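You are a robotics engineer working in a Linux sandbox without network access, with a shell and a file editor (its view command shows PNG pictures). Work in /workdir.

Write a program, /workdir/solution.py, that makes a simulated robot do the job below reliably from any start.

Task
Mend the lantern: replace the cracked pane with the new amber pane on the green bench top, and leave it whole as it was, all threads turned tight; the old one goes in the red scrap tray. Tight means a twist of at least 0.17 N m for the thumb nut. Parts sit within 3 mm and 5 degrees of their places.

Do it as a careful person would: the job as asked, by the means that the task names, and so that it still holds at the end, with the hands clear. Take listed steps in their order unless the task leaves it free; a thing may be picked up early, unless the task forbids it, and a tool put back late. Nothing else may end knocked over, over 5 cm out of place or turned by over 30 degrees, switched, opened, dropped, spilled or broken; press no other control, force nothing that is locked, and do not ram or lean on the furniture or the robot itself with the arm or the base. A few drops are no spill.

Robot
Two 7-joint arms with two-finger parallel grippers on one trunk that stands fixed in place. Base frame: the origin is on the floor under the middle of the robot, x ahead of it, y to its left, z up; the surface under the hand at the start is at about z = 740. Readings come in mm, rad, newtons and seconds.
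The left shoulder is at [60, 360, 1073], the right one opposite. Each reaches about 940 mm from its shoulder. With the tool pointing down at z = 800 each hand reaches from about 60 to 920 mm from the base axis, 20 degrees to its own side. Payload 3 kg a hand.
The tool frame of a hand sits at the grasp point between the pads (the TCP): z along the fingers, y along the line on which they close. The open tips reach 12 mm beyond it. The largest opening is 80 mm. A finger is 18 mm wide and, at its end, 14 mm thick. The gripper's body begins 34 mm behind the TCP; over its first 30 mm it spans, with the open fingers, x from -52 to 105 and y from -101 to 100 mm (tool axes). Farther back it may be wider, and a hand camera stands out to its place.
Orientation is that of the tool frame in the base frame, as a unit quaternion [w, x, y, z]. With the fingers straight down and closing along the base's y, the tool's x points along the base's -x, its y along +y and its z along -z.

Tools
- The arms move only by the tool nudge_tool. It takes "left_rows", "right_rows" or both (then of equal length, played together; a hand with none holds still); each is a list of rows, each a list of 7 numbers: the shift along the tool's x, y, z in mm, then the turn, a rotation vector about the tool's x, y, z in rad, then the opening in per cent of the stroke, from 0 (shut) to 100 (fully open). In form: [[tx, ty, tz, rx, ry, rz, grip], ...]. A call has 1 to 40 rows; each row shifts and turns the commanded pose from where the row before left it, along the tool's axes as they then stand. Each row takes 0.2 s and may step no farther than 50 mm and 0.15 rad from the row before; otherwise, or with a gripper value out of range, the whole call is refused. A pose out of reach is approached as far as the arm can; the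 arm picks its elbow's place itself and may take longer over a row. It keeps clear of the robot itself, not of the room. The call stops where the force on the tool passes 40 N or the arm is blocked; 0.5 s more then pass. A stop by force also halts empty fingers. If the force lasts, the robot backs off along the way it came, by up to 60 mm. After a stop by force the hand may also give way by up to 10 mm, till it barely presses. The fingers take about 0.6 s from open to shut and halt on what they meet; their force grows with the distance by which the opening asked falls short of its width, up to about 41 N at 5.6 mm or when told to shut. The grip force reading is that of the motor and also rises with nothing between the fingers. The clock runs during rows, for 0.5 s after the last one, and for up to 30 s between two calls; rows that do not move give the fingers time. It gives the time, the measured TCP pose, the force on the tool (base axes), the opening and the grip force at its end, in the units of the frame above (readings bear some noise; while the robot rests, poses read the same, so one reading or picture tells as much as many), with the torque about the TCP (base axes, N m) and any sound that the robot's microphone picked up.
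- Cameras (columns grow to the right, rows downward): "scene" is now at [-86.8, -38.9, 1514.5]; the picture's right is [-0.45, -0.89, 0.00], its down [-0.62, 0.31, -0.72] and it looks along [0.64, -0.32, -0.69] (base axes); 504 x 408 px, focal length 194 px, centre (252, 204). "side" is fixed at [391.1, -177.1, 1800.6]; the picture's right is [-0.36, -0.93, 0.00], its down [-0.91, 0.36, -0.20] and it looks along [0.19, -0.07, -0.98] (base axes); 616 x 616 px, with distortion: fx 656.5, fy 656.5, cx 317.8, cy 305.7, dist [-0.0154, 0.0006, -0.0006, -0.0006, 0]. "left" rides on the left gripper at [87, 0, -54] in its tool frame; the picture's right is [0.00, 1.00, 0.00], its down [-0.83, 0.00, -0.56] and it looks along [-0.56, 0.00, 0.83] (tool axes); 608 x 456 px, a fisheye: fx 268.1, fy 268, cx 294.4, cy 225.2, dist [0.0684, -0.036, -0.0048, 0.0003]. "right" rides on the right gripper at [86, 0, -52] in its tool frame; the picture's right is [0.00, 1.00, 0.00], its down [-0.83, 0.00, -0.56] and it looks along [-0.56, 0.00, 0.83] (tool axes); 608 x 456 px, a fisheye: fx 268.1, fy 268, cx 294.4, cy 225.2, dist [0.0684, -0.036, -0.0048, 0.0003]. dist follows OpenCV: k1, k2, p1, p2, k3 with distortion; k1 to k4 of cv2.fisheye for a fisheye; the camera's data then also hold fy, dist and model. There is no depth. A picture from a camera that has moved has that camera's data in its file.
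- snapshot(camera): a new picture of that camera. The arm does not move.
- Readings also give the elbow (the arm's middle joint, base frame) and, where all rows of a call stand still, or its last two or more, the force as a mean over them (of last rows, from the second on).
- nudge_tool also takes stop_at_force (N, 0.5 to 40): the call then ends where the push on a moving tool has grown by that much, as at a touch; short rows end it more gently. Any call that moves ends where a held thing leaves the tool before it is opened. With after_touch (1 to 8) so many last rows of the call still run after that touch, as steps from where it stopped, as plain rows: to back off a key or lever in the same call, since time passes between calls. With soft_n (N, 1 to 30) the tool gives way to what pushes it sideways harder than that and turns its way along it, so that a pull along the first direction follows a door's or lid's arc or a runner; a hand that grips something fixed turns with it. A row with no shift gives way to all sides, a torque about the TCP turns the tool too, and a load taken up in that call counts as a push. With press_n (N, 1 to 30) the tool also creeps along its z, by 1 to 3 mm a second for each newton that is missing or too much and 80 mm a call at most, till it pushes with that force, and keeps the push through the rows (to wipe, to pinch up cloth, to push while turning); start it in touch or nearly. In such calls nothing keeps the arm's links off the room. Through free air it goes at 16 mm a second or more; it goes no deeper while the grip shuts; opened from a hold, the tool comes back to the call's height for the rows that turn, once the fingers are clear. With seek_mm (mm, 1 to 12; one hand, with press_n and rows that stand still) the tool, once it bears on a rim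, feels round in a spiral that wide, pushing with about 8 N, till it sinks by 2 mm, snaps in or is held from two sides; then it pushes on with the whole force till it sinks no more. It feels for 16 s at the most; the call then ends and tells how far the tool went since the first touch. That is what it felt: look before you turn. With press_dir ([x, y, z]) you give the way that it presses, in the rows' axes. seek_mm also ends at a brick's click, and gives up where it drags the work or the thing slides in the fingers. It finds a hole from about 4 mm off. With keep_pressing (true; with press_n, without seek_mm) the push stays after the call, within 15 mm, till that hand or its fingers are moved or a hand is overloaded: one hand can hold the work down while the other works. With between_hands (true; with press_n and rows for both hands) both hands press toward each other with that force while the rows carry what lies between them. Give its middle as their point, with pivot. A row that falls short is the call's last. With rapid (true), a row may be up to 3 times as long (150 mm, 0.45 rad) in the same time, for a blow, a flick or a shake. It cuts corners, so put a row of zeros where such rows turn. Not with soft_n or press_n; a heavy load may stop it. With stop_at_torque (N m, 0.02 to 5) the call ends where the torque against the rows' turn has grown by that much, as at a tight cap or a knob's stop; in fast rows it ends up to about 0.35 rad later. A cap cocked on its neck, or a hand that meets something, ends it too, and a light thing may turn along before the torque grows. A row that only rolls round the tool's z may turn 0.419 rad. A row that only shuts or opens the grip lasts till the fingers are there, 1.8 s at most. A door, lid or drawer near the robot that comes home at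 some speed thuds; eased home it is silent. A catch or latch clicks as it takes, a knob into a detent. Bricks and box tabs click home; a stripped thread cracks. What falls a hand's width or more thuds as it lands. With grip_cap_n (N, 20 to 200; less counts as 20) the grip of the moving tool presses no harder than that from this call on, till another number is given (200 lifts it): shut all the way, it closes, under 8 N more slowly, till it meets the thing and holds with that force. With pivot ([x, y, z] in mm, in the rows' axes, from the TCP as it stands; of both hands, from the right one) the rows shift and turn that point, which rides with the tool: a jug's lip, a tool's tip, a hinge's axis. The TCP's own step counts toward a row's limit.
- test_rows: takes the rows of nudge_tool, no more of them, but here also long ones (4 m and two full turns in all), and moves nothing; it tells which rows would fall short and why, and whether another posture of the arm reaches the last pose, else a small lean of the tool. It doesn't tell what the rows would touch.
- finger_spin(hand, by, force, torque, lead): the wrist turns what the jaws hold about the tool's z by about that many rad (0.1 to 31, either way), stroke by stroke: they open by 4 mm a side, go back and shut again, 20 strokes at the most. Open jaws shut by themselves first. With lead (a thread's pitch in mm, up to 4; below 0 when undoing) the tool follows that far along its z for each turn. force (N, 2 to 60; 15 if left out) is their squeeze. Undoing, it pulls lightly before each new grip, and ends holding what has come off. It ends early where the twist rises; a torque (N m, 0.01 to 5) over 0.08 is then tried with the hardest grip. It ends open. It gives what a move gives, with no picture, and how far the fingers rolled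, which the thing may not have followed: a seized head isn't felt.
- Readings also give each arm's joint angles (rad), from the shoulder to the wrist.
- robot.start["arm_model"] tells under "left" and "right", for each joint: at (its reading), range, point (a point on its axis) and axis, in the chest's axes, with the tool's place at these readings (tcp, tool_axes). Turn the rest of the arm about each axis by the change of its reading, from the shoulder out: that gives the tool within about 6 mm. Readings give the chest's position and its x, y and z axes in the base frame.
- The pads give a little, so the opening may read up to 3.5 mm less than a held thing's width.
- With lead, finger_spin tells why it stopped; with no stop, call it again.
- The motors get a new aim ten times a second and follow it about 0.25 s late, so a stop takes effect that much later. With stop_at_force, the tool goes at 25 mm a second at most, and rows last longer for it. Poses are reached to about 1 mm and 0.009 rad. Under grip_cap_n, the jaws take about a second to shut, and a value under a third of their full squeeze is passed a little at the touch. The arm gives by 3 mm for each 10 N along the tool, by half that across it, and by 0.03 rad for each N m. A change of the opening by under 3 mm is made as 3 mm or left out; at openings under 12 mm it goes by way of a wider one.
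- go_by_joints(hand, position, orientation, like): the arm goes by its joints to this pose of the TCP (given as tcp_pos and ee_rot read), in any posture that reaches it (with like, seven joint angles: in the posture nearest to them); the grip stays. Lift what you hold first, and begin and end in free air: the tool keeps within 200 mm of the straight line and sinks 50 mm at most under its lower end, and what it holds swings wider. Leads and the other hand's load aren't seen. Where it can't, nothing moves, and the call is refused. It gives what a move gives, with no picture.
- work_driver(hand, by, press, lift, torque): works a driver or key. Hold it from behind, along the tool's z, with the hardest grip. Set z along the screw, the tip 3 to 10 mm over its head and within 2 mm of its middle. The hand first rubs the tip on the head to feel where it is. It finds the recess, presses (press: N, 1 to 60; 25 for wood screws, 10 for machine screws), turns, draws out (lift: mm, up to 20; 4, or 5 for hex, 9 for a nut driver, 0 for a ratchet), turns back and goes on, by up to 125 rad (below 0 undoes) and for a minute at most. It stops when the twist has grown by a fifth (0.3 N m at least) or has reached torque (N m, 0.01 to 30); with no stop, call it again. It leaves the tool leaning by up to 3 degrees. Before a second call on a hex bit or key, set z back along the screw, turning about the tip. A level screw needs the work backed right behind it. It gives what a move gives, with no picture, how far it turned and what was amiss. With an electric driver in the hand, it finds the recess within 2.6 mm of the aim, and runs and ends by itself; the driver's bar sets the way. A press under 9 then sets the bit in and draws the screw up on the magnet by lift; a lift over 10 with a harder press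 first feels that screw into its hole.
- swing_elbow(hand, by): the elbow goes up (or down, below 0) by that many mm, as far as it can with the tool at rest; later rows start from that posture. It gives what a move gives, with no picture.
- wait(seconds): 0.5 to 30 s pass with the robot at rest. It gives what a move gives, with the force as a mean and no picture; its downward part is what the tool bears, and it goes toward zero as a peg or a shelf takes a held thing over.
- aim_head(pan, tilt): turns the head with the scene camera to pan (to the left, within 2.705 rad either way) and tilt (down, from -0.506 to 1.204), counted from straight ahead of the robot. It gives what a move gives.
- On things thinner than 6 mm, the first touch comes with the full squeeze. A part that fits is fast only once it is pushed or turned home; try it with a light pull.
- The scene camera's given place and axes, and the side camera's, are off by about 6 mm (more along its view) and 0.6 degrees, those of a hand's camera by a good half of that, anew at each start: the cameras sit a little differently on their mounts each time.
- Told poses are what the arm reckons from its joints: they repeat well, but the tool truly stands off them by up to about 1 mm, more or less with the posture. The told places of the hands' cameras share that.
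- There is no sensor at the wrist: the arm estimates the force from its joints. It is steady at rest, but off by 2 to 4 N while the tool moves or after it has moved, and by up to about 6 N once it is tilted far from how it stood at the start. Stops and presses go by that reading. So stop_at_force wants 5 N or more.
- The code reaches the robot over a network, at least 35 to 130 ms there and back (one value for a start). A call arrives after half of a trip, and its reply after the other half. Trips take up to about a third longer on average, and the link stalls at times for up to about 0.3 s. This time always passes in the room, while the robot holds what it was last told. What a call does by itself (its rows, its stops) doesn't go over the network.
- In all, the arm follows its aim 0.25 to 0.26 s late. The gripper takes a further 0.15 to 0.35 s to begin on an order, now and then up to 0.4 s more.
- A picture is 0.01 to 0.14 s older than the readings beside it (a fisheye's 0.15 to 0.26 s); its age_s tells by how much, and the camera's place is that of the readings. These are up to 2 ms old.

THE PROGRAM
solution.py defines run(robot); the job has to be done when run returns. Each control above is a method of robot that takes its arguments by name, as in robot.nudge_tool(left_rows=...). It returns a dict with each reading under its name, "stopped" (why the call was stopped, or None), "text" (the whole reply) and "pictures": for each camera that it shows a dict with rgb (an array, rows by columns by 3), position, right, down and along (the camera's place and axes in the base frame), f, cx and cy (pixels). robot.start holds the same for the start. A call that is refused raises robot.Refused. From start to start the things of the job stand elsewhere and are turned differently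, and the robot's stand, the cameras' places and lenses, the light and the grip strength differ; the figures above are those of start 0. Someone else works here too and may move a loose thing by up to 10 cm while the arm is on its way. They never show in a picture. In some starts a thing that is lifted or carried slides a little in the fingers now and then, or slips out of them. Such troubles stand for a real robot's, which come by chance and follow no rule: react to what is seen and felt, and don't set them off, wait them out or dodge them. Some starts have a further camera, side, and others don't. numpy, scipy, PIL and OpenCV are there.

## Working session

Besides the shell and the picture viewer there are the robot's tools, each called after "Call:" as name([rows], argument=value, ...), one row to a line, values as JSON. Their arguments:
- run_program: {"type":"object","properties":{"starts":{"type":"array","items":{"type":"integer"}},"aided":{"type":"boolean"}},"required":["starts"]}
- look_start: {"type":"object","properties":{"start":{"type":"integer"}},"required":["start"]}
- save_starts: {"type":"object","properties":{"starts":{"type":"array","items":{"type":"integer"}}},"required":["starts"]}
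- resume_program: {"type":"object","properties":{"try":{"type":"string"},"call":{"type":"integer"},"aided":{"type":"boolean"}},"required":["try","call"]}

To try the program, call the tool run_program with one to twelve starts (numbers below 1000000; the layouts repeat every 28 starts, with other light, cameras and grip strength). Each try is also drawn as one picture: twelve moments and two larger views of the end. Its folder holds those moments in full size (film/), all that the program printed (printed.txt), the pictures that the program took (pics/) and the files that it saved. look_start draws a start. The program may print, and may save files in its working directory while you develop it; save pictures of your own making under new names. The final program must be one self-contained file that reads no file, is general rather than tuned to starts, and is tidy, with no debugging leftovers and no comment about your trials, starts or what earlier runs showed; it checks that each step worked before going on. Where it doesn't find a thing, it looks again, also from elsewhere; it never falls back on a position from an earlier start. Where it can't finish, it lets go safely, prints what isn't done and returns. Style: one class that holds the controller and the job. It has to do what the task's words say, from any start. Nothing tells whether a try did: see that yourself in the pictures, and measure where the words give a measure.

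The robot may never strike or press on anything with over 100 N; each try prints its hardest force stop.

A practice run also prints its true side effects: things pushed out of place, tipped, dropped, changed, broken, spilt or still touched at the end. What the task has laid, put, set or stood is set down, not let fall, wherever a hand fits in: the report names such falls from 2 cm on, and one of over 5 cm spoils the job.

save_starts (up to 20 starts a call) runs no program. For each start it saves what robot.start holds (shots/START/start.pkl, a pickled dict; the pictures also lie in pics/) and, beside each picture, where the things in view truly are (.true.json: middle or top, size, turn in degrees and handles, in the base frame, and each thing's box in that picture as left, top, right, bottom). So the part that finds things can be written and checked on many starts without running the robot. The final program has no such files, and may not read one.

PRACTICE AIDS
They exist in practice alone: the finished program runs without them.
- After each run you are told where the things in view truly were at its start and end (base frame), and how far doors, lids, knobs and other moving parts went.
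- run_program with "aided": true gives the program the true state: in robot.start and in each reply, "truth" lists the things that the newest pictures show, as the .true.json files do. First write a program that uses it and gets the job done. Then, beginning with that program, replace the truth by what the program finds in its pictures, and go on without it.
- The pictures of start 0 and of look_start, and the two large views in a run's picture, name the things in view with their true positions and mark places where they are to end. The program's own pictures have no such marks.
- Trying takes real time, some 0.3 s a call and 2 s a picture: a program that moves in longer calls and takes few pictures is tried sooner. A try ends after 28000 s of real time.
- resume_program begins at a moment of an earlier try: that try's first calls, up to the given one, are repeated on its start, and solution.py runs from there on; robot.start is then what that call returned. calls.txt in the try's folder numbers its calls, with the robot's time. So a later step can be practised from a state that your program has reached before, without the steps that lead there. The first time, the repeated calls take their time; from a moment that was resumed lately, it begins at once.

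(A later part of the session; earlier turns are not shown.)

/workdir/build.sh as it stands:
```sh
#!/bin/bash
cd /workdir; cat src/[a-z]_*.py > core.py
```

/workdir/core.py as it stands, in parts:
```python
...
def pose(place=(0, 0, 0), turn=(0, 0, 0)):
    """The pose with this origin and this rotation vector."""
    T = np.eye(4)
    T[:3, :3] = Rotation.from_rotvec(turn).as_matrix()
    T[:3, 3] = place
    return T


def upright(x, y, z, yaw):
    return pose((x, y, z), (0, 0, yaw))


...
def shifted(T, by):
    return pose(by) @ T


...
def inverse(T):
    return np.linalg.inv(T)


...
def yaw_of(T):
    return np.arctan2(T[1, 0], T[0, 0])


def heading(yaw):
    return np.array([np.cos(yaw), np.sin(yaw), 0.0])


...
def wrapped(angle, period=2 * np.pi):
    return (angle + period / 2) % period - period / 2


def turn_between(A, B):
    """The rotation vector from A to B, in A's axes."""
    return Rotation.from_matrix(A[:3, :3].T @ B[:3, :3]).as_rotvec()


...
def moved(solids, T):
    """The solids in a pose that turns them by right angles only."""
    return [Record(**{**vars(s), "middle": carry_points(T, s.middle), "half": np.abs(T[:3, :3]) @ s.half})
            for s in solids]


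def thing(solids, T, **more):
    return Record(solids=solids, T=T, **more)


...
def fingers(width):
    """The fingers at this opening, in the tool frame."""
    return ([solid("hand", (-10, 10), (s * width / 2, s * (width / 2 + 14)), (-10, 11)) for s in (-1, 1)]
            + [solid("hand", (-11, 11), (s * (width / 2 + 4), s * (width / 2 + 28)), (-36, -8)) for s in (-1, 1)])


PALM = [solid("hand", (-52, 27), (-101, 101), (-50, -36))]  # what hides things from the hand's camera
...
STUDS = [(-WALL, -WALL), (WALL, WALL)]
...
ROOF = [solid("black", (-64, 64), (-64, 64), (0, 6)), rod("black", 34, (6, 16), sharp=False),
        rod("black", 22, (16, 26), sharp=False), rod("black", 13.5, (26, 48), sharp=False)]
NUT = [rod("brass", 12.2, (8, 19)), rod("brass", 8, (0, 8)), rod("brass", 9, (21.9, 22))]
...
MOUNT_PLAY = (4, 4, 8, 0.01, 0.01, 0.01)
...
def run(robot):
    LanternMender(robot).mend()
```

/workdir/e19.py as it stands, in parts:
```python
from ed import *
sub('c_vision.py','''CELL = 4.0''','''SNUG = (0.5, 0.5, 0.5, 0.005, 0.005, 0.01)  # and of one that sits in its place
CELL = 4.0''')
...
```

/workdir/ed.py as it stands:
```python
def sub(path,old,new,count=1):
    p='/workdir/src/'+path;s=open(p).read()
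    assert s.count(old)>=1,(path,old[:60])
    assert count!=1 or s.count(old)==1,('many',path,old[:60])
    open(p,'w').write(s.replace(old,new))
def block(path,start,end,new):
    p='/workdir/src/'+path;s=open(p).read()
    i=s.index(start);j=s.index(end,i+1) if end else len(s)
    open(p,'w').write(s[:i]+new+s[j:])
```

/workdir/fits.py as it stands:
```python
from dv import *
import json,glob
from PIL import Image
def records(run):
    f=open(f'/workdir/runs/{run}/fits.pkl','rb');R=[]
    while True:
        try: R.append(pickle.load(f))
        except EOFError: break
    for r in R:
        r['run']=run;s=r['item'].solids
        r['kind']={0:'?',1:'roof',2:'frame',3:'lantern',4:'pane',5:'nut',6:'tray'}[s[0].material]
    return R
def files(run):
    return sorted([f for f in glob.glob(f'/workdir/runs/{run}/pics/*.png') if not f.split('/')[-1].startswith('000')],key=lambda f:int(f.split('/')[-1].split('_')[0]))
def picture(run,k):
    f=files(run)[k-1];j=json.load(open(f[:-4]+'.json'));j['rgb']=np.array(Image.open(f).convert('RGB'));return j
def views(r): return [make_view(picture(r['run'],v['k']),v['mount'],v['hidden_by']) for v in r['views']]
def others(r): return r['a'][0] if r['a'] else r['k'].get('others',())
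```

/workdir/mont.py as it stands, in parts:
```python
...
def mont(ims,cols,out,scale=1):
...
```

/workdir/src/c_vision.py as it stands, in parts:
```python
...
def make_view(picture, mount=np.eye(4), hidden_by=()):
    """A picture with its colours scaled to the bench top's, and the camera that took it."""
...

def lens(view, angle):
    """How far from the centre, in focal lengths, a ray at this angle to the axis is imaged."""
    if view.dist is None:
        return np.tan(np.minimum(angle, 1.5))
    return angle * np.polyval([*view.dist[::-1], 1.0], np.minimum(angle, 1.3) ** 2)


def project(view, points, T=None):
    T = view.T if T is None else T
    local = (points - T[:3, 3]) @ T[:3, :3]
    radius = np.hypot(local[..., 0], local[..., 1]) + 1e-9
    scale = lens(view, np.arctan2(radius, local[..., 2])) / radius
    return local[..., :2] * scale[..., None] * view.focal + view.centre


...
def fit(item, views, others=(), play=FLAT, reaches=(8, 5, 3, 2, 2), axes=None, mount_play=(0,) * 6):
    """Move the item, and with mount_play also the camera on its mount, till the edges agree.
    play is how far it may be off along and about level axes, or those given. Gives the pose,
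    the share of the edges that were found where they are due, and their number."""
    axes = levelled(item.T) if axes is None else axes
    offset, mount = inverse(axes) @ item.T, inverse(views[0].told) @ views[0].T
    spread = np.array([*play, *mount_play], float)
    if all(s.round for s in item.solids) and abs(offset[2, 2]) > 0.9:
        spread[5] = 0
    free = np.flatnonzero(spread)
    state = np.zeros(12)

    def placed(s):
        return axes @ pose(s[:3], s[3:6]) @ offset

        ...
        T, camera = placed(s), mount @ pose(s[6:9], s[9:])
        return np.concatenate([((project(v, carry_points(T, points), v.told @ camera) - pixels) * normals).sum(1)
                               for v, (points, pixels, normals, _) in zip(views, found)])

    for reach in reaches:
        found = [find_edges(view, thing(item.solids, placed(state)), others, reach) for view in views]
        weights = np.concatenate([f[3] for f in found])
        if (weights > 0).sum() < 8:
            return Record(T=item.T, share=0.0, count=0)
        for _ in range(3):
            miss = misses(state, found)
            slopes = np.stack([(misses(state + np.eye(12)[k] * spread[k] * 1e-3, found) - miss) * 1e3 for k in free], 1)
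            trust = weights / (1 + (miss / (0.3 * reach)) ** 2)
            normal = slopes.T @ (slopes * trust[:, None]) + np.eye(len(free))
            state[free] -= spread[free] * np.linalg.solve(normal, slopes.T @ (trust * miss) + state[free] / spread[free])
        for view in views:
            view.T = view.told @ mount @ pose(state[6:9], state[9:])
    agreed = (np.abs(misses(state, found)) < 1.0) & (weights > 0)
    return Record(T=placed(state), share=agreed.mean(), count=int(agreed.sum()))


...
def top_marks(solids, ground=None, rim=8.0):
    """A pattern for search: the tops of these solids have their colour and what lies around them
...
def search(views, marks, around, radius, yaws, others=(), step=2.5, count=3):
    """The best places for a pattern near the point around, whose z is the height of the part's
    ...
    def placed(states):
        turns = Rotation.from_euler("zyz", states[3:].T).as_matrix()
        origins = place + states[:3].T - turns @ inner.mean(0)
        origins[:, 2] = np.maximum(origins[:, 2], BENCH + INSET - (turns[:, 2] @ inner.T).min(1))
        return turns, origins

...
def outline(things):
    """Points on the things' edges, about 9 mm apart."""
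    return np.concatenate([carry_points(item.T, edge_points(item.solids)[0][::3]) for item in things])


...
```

View /workdir/runs/053_start103/film.png

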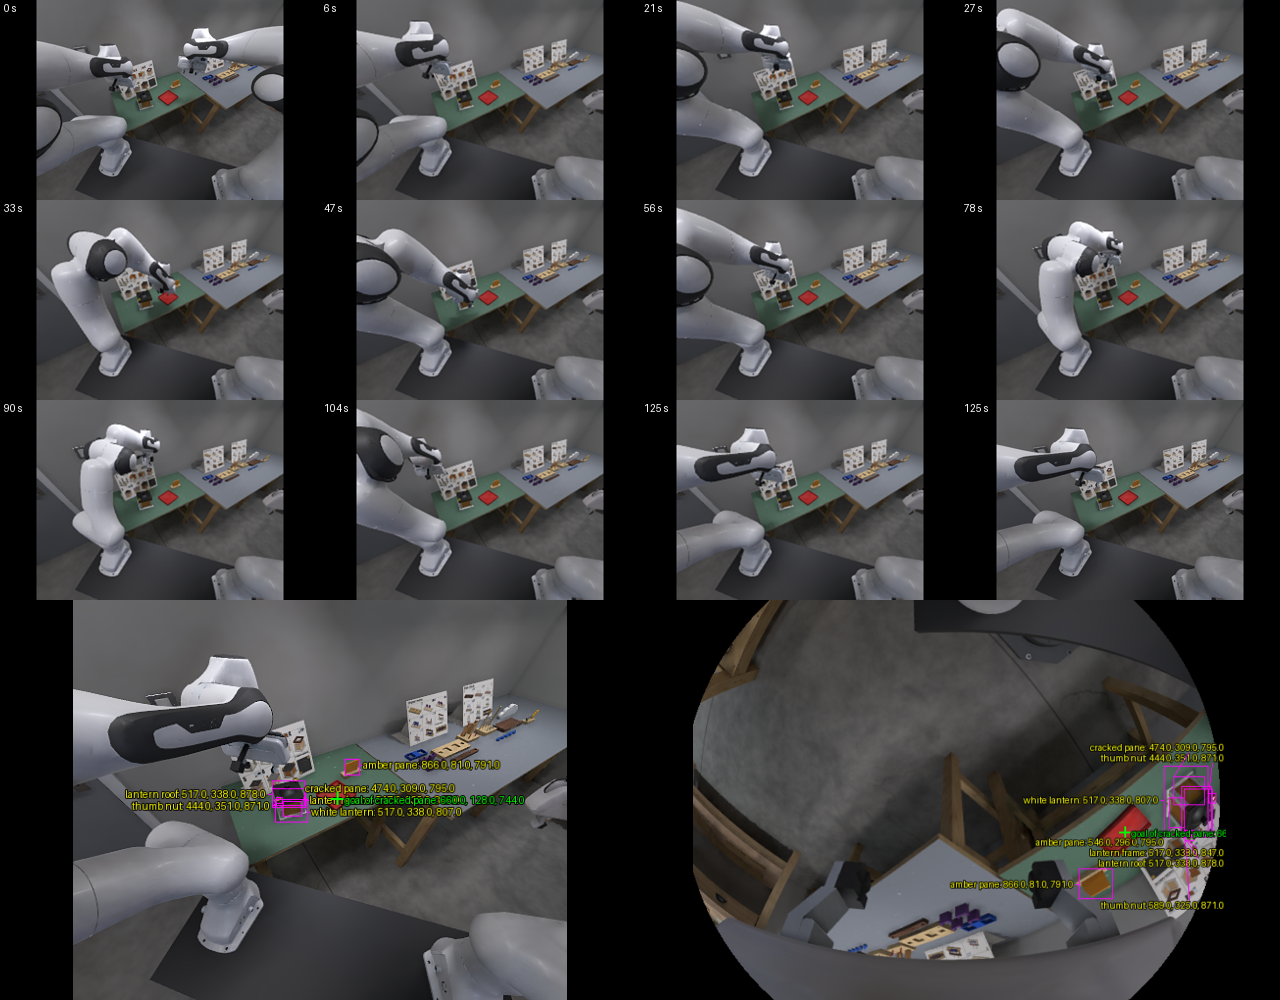

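```bash
cd /workdir && cat > e20.py <<'E'
from ed import *
sub('c_vision.py','''def lens(view, angle):''','''def remounted(views, mount):
    """The views, with the camera sitting this far from where it is told to."""
    return [Record(**{**vars(view), "T": view.told @ mount}) for view in views]


def lens(view, angle):''')
sub('c_vision.py','''    play is how far it may be off along and about level axes, or those given. Gives the pose,
    the share of the edges that were found where they are due, and their number."""''','''    play is how far it may be off along and about level axes, or those given. Gives the pose, the
    mount, the share of the edges that were found where they are due, and their number."""''')
sub('c_vision.py','return Record(T=item.T, share=0.0, count=0)','return Record(T=item.T, mount=mount, share=0.0, count=0)')
sub('c_vision.py','''        for view in views:
            view.T = view.told @ mount @ pose(state[6:9], state[9:])
''','''        views = remounted(views, mount @ pose(state[6:9], state[9:]))
''')
sub('c_vision.py','return Record(T=placed(state), share','return Record(T=placed(state), mount=mount @ pose(state[6:9], state[9:]), share')
E
python e20.py && ./build.sh && cat > t42.py <<'E'
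from fits import *
import os,sys
from multiprocessing import Pool
def one(run):
    try:
        R=records(run);cal=[r for r in R if len(r['views'])>4][0];tr=[t for t in R[0]['truth'] if t['name']=='white lantern'][0]
    except Exception as e: return None
    k0=R[0]['views'][0]['k']-2
    def mv(k): 
        return make_view(picture(run,k),np.eye(4),[thing(PALM+fingers(80),np.array(H[k]))])
    hid=R[0]['views'][0]['hidden_by'][0];v0=make_view(picture(run,k0+2));rel=inverse(v0.told)@hid.T
    def mv(k):
        v=make_view(picture(run,k));v.hidden_by=[thing(hid.solids,v.told@rel)];return v
    V=[mv(k0+i) for i in range(4)];C=[mv(v['k']) for v in cal['views']]
    sol=R[0]['item'].solids;marks=top_marks([s for T,S in [(pose((0,0,114)),ROOF)]+[(pose((x,y,120)),NUT) for x,y in STUDS] for s in moved(S[:1],T)])
    c=np.array([*tr['centre'][:2],740.]);out=f'{run[4:]:10s}'
    for name,W in (('2v',V[2:]),('4v',V)):
        pl=search(W,marks,c+[7,-5,0],150,np.arange(0,np.pi,0.1));G=[T for s,T in pl if s>.6*pl[0][0]]
        f=max((fit(thing(sol,T),W,(),reaches=(8,5,3,3),mount_play=MOUNT_PLAY) for T in G),key=lambda f:f.share*f.count)
        g=fit(thing(sol,f.T),remounted(C,f.mount),reaches=(12,8,8,5,3,2,2),mount_play=MOUNT_PLAY)
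        out+=f' | {name} sc{pl[0][0]:.2f} n{len(G)} sh{f.share:.2f} e{np.linalg.norm(f.T[:3,3]-c):4.1f} cal {g.share:.2f} e{np.linalg.norm(g.T[:3,3]-c):3.1f}'
    return out+f' {g.mount[:3,3].round(0)} {np.degrees(np.linalg.norm(turn_between(np.eye(4),g.mount))):.1f}'
if __name__=='__main__':
    seen={}
    for r in sorted(os.listdir('runs')):
        if r[:3] in('034','035','045','051','053'): seen[r.split('start')[1]]=r
    with Pool(2) as p:
        for o in p.imap(one,seen.values()):
            if o: print(o)
E
time python t42.py
```

```text
start10    | 2v sc0.62 n1 sh0.86 e 1.0 cal 0.80 e1.1 | 4v sc0.61 n1 sh0.76 e 0.8 cal 0.80 e1.1 [ 0. -0.  9.] 0.4
start11    | 2v sc0.81 n1 sh0.88 e 0.8 cal 0.71 e0.5 | 4v sc0.79 n1 sh0.81 e 0.8 cal 0.71 e0.5 [-1. -2.  5.] 0.3
start13    | 2v sc0.59 n1 sh0.90 e 0.2 cal 0.76 e0.1 | 4v sc0.56 n1 sh0.83 e 0.3 cal 0.75 e0.1 [ 3.  0. -6.] 0.3
start14    | 2v sc0.70 n1 sh0.81 e 0.1 cal 0.79 e0.1 | 4v sc0.66 n1 sh0.75 e 0.1 cal 0.79 e0.1 [-2. -2. -4.] 0.2
start16    | 2v sc0.56 n1 sh0.89 e 0.4 cal 0.73 e0.8 | 4v sc0.64 n1 sh0.79 e 0.5 cal 0.73 e0.8 [ 2. -0.  4.] 0.5
start17    | 2v sc0.77 n1 sh0.92 e 0.9 cal 0.79 e0.8 | 4v sc0.74 n1 sh0.85 e 0.8 cal 0.78 e0.8 [-2. -2.  7.] 0.3
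start19    | 2v sc0.67 n1 sh0.89 e 1.5 cal 0.76 e1.2 | 4v sc0.62 n1 sh0.84 e 1.5 cal 0.76 e1.2 [-0.  1. -5.] 0.2
start21    | 2v sc0.62 n1 sh0.94 e 1.5 cal 0.78 e1.5 | 4v sc0.50 n1 sh0.87 e 1.5 cal 0.78 e1.5 [-0.  3. -8.] 0.4
start25    | 2v sc0.67 n1 sh0.87 e 1.2 cal 0.71 e0.9 | 4v sc0.59 n1 sh0.78 e 1.1 cal 0.71 e0.9 [ 1.  1. -5.] 0.5
start5     | 2v sc0.61 n1 sh0.92 e 0.3 cal 0.72 e0.3 | 4v sc0.66 n1 sh0.80 e 0.3 cal 0.72 e0.3 [ 3. -3.  6.] 0.3
start6     | 2v sc0.72 n1 sh0.93 e 0.6 cal 0.78 e1.0 | 4v sc0.68 n1 sh0.87 e 0.7 cal 0.78 e1.0 [-1. -2. -1.] 0.3
start8     | 2v sc0.59 n1 sh0.85 e 0.4 cal 0.75 e0.2 | 4v sc0.55 n1 sh0.75 e 0.4 cal 0.75 e0.2 [-2.  2. -3.] 0.5
start12    | 2v sc0.57 n1 sh0.86 e 0.5 cal 0.72 e0.1 | 4v sc0.59 n1 sh0.78 e 0.3 cal 0.72 e0.1 [-3. -0. -2.] 0.1
start15    | 2v sc0.58 n1 sh0.88 e 1.1 cal 0.72 e1.0 | 4v sc0.61 n1 sh0.74 e 1.2 cal 0.72 e1.0 [ 4. -4.  1.] 0.5
start18    | 2v sc0.65 n1 sh0.87 e 0.1 cal 0.73 e0.1 | 4v sc0.60 n1 sh0.80 e 0.2 cal 0.73 e0.1 [ 1. -0. -5.] 0.3
start2     | 2v sc0.59 n1 sh0.76 e 0.2 cal 0.74 e0.2 | 4v sc0.60 n1 sh0.71 e 0.3 cal 0.74 e0.2 [ 3. -4. -3.] 0.7
start3     | 2v sc0.66 n1 sh0.93 e 0.5 cal 0.79 e0.8 | 4v sc0.67 n1 sh0.88 e 0.6 cal 0.79 e0.8 [-1. -1. -0.] 0.4
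start4     | 2v sc0.69 n1 sh0.88 e 0.8 cal 0.70 e0.6 | 4v sc0.67 n1 sh0.74 e 0.6 cal 0.70 e0.6 [ 0. -1.  3.] 0.4
start7     | 2v sc0.53 n1 sh0.89 e 0.6 cal 0.73 e0.7 | 4v sc0.55 n1 sh0.83 e 0.8 cal 0.73 e0.7 [1. 6. 1.] 0.3
start0     | 2v sc0.67 n1 sh0.92 e 1.0 cal 0.84 e1.0 | 4v sc0.50 n1 sh0.89 e 0.9 cal 0.84 e1.0 [ -2.   0. -11.] 0.2
start1     | 2v sc0.72 n1 sh0.90 e 0.6 cal 0.76 e0.6 | 4v sc0.62 n1 sh0.83 e 0.6 cal 0.76 e0.6 [-5. -1. -5.] 0.5
start22    | 2v sc0.64 n1 sh0.87 e 1.0 cal 0.75 e0.9 | 4v sc0.66 n1 sh0.82 e 1.0 cal 0.75 e0.9 [ 4. -0. -1.] 0.2
start9     | 2v sc0.70 n1 sh0.88 e 0.5 cal 0.74 e0.3 | 4v sc0.65 n1 sh0.73 e 0.6 cal 0.74 e0.3 [-4. -1. -2.] 0.2
start100   | 2v sc0.61 n1 sh0.92 e 2.6 cal 0.74 e2.0 | 4v sc0.64 n1 sh0.83 e 2.6 cal 0.75 e2.0 [3. 3. 1.] 0.2
start101   | 2v sc0.67 n1 sh0.91 e 1.2 cal 0.72 e1.4 | 4v sc0.69 n1 sh0.81 e 1.2 cal 0.72 e1.4 [ 1. -2.  2.] 0.4
start102   | 2v sc0.56 n1 sh0.83 e 0.6 cal 0.77 e0.9 | 4v sc0.57 n1 sh0.79 e 0.6 cal 0.77 e0.9 [-1.  2. -1.] 0.3
start103   | 2v sc0.45 n2 sh0.64 e13.3 cal 0.20 e9.9 | 4v sc0.60 n1 sh0.73 e13.2 cal 0.21 e7.1 [-10.  -7.  -3.] 2.1
start104   | 2v sc0.75 n1 sh0.89 e 1.4 cal 0.78 e1.6 | 4v sc0.66 n1 sh0.84 e 1.4 cal 0.78 e1.6 [ 2.  2. -3.] 0.4
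start105   | 2v sc0.69 n1 sh0.94 e 1.0 cal 0.79 e1.1 | 4v sc0.66 n1 sh0.87 e 1.1 cal 0.79 e1.1 [ 3. -2. -1.] 0.2
start106   | 2v sc0.71 n1 sh0.81 e 0.8 cal 0.67 e1.2 | 4v sc0.67 n1 sh0.75 e 0.9 cal 0.67 e1.2 [ 0. -2. -3.] 0.5
start107   | 2v sc0.62 n1 sh0.93 e 1.2 cal 0.73 e0.6 | 4v sc0.55 n1 sh0.82 e 1.0 cal 0.73 e0.6 [ 4.  1. -7.] 0.1
start108   | 2v sc0.54 n1 sh0.92 e 0.6 cal 0.74 e0.5 | 4v sc0.57 n1 sh0.83 e 0.7 cal 0.74 e0.5 [-2.  0.  2.] 0.4
start109   | 2v sc0.72 n1 sh0.91 e 0.8 cal 0.80 e0.9 | 4v sc0.58 n1 sh0.86 e 0.9 cal 0.80 e0.9 [ -0.   1. -11.] 0.4
start110   | 2v sc0.72 n1 sh0.94 e 0.7 cal 0.77 e0.8 | 4v sc0.69 n1 sh0.84 e 0.7 cal 0.77 e0.8 [ 0. -2.  5.] 0.4
start111   | 2v sc0.58 n1 sh0.95 e 0.7 cal 0.74 e0.6 | 4v sc0.59 n1 sh0.84 e 0.7 cal 0.74 e0.6 [-1.  2.  2.] 0.6
real	1m48.024s
user	2m45.614s
sys	0m2.782s
```

```bash
cd /workdir && cat > t43.py <<'E'
from fits import *
run='053_start103';R=records(run);cal=[r for r in R if len(r['views'])>4][0];sol=R[0]['item'].solids
C=remounted(views(cal),np.eye(4));T=upright(517,338,740,np.radians(125))
g=fit(thing(sol,T),C,reaches=(12,8,8,5,3,2,2),mount_play=MOUNT_PLAY);print(g.share,g.T[:3,3],g.mount[:3,3],np.degrees(turn_between(np.eye(4),g.mount)))
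V=remounted(views(R[0]),np.eye(4))
f=fit(thing(sol,T),V,reaches=(8,5,3,3),mount_play=MOUNT_PLAY);print(f.share,f.count,f.T[:3,3],f.mount[:3,3],np.degrees(turn_between(np.eye(4),f.mount)))
ims=[]
for v in V+remounted(V,g.mount):
    im=np.clip(v.rgb*1.4,0,255).astype(np.uint8);im=cv2.resize(im,None,fx=3,fy=3)
    for p in project(v,outline([thing(sol[:1]+sol[-7:],T)])): cv2.circle(im,tuple(((p+.5)*3).astype(int)),1,(255,0,255),-1)
    x,y=(project(v,T[:3,3]+[0,0,80])*3).astype(int);ims.append(im[max(0,y-280):y+280,x-280:x+280][:520])
mont(ims,2,'my/m.png')
E
python t43.py
```

```text
0.792608286252354 [516.001 337.581 740.   ] [-0.621  2.831  5.164] [-0.49   0.002  0.113]
0.8978583196046128 1090 [515.827 337.607 740.   ] [-1.431  3.305  4.569] [-0.522  0.143  0.155]
```

View /workdir/my/m.png

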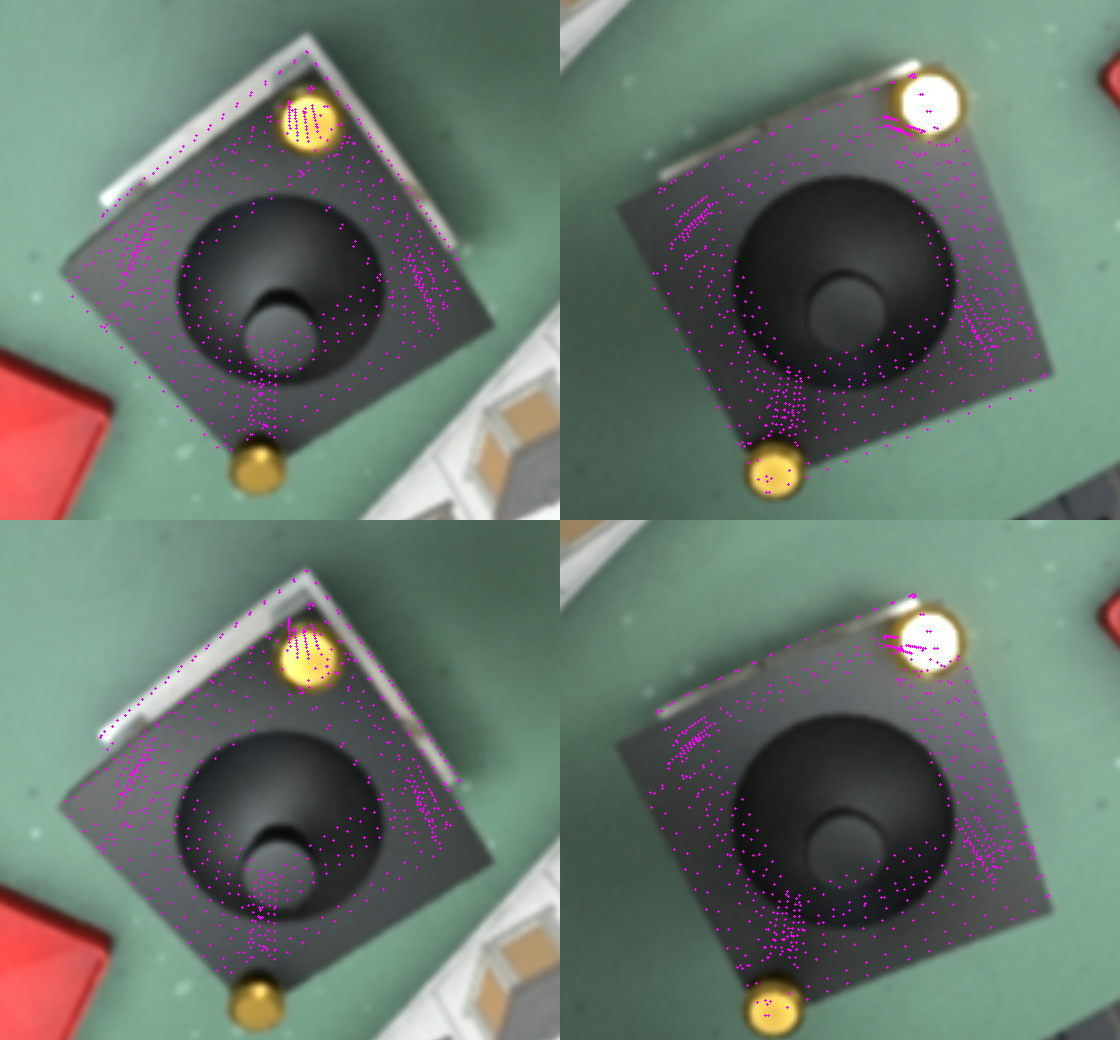

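```bash
cd /workdir && cat > t44.py <<'E'
from fits import *
import os,sys
from multiprocessing import Pool
marks=top_marks([s for T,S in [(pose((0,0,114)),ROOF)]+[(pose((x,y,120)),NUT) for x,y in STUDS] for s in moved(S[:1],T)])
def one(run):
    try:
        R=records(run);tr=[t for t in R[0]['truth'] if t['name']=='white lantern'][0]
    except Exception as e: return None
    rng=np.random.default_rng(int(run.split('start')[1]))
    V0=remounted(views(R[0]),np.eye(4));sol=R[0]['item'].solids;c=np.array([*tr['centre'][:2],740.]);res=[]
    for trial in range(3):
        E=pose(rng.normal(size=3)*(3,3,5),rng.normal(size=3)*0.006) if trial else np.eye(4)
        V=[Record(**{**vars(v),'told':v.told@E,'T':v.told@E}) for v in V0]
        def best(G): return max((fit(thing(sol,T),V,(),reaches=(8,5,3,3),mount_play=MOUNT_PLAY) for T in G),key=lambda f:f.share*f.count)
        yaws=np.arange(0,np.pi,0.1)
        pl=search(V,marks,c+[7,-5,0],60,yaws);G=[T for s,T in pl if s>.6*pl[0][0]]
        a=best(G)
        (s1,A),(s2,B)=[search([v],marks,c+[7,-5,0],60,yaws,count=1)[0] for v in V]
        M=upright(*(A[:3,3]+B[:3,3])/2,yaw_of(A)+wrapped(yaw_of(B)-yaw_of(A),np.pi)/2)
        b=best([M])
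        d=best([M]+[shifted(M,8*heading(y)) for y in QUARTERS])
        res.append([x for f in (a,b,d) for x in (np.linalg.norm(f.T[:3,3]-c),f.share)]+[min(s1,s2),abs(wrapped(yaw_of(B)-yaw_of(A),np.pi)),pl[0][0],abs(wrapped(yaw_of(A)-np.radians(tr['yaw']),np.pi))])
    return res
if __name__=='__main__':
    seen={}
    for r in sorted(os.listdir('runs')):
        if r[:3] in('034','035','045','051','053'): seen[r.split('start')[1]]=r
    with Pool(2) as p: A=np.array([x for o in p.imap(one,seen.values()) if o for x in o])
    print(len(A),'bad',(A[:,0]>4).sum(),(A[:,2]>4).sum(),(A[:,4]>4).sum(),'min single score',A[:,6].min(),'yaw diff',A[:,7].max(),'min joint',A[:,8].min(),'yawerr',A[:,9].max())
    print(A[(A[:,[0,2,4]]>4).any(1)].round(2))
E
time python t44.py
```

```text
105 bad 13 1 1 min single score 0.5350136756896973 yaw diff 0.10000000000000009 min joint 0.31701532006263733 yawerr 0.06740428540595378
[[11.76  0.59  0.23  0.9   0.23  0.9   0.56  0.    0.35  0.  ]
 [16.55  0.52  0.45  0.85  0.45  0.85  0.64  0.    0.37  0.03]
 [11.32  0.53  0.44  0.93  0.44  0.93  0.63  0.    0.42  0.02]
 [ 4.44  0.68  2.51  0.92  2.51  0.92  0.78  0.    0.47  0.01]
 [13.99  0.62  1.25  0.91  1.27  0.92  0.77  0.    0.46  0.01]
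 [10.78  0.51  0.43  0.83  0.44  0.83  0.73  0.    0.47  0.01]
 [13.28  0.64  1.24  0.9   1.23  0.9   0.66  0.    0.45  0.02]
 [12.02  0.7   1.18  0.9   1.18  0.9   0.67  0.    0.42  0.02]
 [13.57  0.65  6.58  0.37 13.45  0.64  0.63  0.    0.44  0.02]
 [11.64  0.7   1.13  0.93  1.13  0.93  0.67  0.    0.32  0.01]
 [16.33  0.68  0.58  0.92  0.58  0.92  0.64  0.    0.33  0.05]
 [13.11  0.66  0.59  0.92  0.58  0.93  0.65  0.    0.41  0.05]
 [12.51  0.6   0.66  0.93  0.67  0.93  0.63  0.    0.48  0.05]]
real	1m58.681s
user	3m26.056s
sys	0m1.153s
```

```bash
cd /workdir && for f in runs/04[5-8]_*/log.txt runs/05*/log.txt; do grep "search paper" $f | head -1 | awk '{print substr($3,1,4)}'; done | sort | tr '\n' ' '; echo; for f in runs/04[5-8]_*/log.txt runs/05*/log.txt; do grep "search black" $f | head -2 | awk '{printf "%s/", substr($3,1,4)}'; echo -n " "; done; echo;  for f in runs/04[5-8]_*/log.txt runs/05*/log.txt; do grep -m1 "search amber" $f | awk '{printf "%s/%s ", substr($3,1,4),substr($4,1,4)}'; done; echo; for f in runs/04[5-8]_*/log.txt runs/05*/log.txt; do grep -m1 -A1 "search amber" $f | grep -o "share [0-9.]*" | cut -c7- | tr '\n' ' '; done; echo;for f in runs/04[5-8]_*/log.txt runs/05*/log.txt; do grep -m1 -A1 "search red" $f | grep -o "share [0-9.]*" | cut -c7- | tr '\n' ' '; done; echo; for f in runs/04[5-8]_*/log.txt runs/05*/log.txt; do grep "   crack" $f | awk '{print $NF}' | sort -r | head -3 | tr '\n' '/'; echo -n ' '; done
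```

```text
0.57 0.59 0.63 0.66 0.69 0.70 0.71 0.73 0.74 0.75 0.75 0.76 0.77 0.77 0.77 0.78 0.79 0.79 0.80 0.80 0.81 0.81 0.82 0.82 0.83 0.86 0.87 0.87 0.87 0.88 0.88 0.89 0.90 
    0.49/0.44/ 0.59/0.58/ 0.56/0.71/ 0.47/0.42/ 0.74/0.60/ 0.47/0.60/ 0.66/0.54/ 0.64/0.56/ 0.58/0.58/ 0.63/0.71/ 0.73/0.56/ 0.71/0.67/ 0.65/0.54/ 0.54/0.42/ 0.31/0.63/  0.37/0.44/ 0.69/0.54/ 0.70/0.43/ 0.68/0.47/ 0.70/0.38/ 0.68/0.43/ 0.75/0.52/ 0.74/0.66/ 0.77/0.73/ 0.59/0.51/ 0.71/0.65/ 0.65/0.74/ 0.62/0.73/ 0.66/0.70/ 0.68/0.25/ 0.72/0.61/ 0.73/0.36/ 0.68/0.70/ 0.67/0.53/ 0.27/0.67/ 0.68/0.67/ 0.67/0.45/ 0.72/0.63/ 0.56/0.65/ 0.61/0.46/ 
0.46/0.32 0.49/0.33 0.49/0.37 0.46/0.32 0.52/0.38 0.42/0.30 0.52/0.38 0.42/0.32 0.49/0.33 0.47/0.36 0.52/0.40 0.45/0.31 0.53/0.38 0.43/0.29 0.51/0.37 0.45/0.31 0.48/0.34 0.52/0.40 0.39/0.32 0.45/0.34 0.43/0.32 0.45/0.32 0.41/0.30 0.58/0.45 0.41/0.29 0.51/0.37 0.51/0.38 0.53/0.39 0.51/0.38 0.45/0.35 0.44/0.33 0.50/0.38 0.45/0.33 0.41/0.30 0.52/0.39 0.54/0.40 0.49/0.39 0.54/0.36 0.46/0.32 
0.88 0.94 0.85 0.88 0.91 0.88 0.90 0.86 0.94 0.81 0.92 0.87 0.90 0.82 0.87 0.89 0.82 0.91 0.87 0.82 0.85 0.86 0.75 0.83 0.83 0.93 0.90 0.84 0.81 0.88 0.89 0.81 0.86 0.76 0.86 0.94 0.88 0.92 0.89 
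0.67 0.71 0.66 0.65 0.63 0.74 0.79 0.68 0.72 0.57 0.62 0.69 0.77 0.72 0.60 0.70 0.63 0.76 0.60 0.70 0.70 0.69 0.58 0.72 0.65 0.73 0.74 0.62 0.71 0.70 0.71 0.65 0.69 0.56 0.65 0.72 0.77 0.78 0.60 
    0.286/0.023/0.008/ 0.291/0.004/0.0/ 0.285/0.007/0.002/ 0.279/0.023/0.011/ 0.249/0.015/0.004/ 0.176/0.017/0.006/ 0.284/0.002/0.001/ 0.259/0.003/0.001/ 0.283/0.002/0.0/ 0.294/0.002/0.001/ 0.247/0.018/0.006/ 0.172/0.011/0.002/ 0.276/0.002/0.0/ 0.232/0.021/0.009/ 0.224/0.037/0.0/  0.266/0.019/0.006/ 0.24/0.023/0.003/ 0.262/0.0/0.0/ 0.258/0.007/0.004/ 0.28/0.007/0.003/ 0.289/0.0/0.0/ 0.258/0.004/0.003/ 0.236/0.004/0.002/ 0.26/0.008/0.004/ 0.252/0.018/0.007/ 0.155/0.007/0.0/ 0.272/0.004/0.002/ 0.256/0.0/0.0/ 0.225/0.001/0.0/ 0.273/0.02/0.0/ 0.258/0.0/0.0/  0.237/0.018/0.004/ 0.234/0.003/0.001/ 0.173/0.002/0.0/ 0.201/0.001/0.0/ 0.253/0.002/0.001/ 0.198/0.016/0.0/ 0.189/0.015/0.0/ 0.297/0.013/0.0/ 
```

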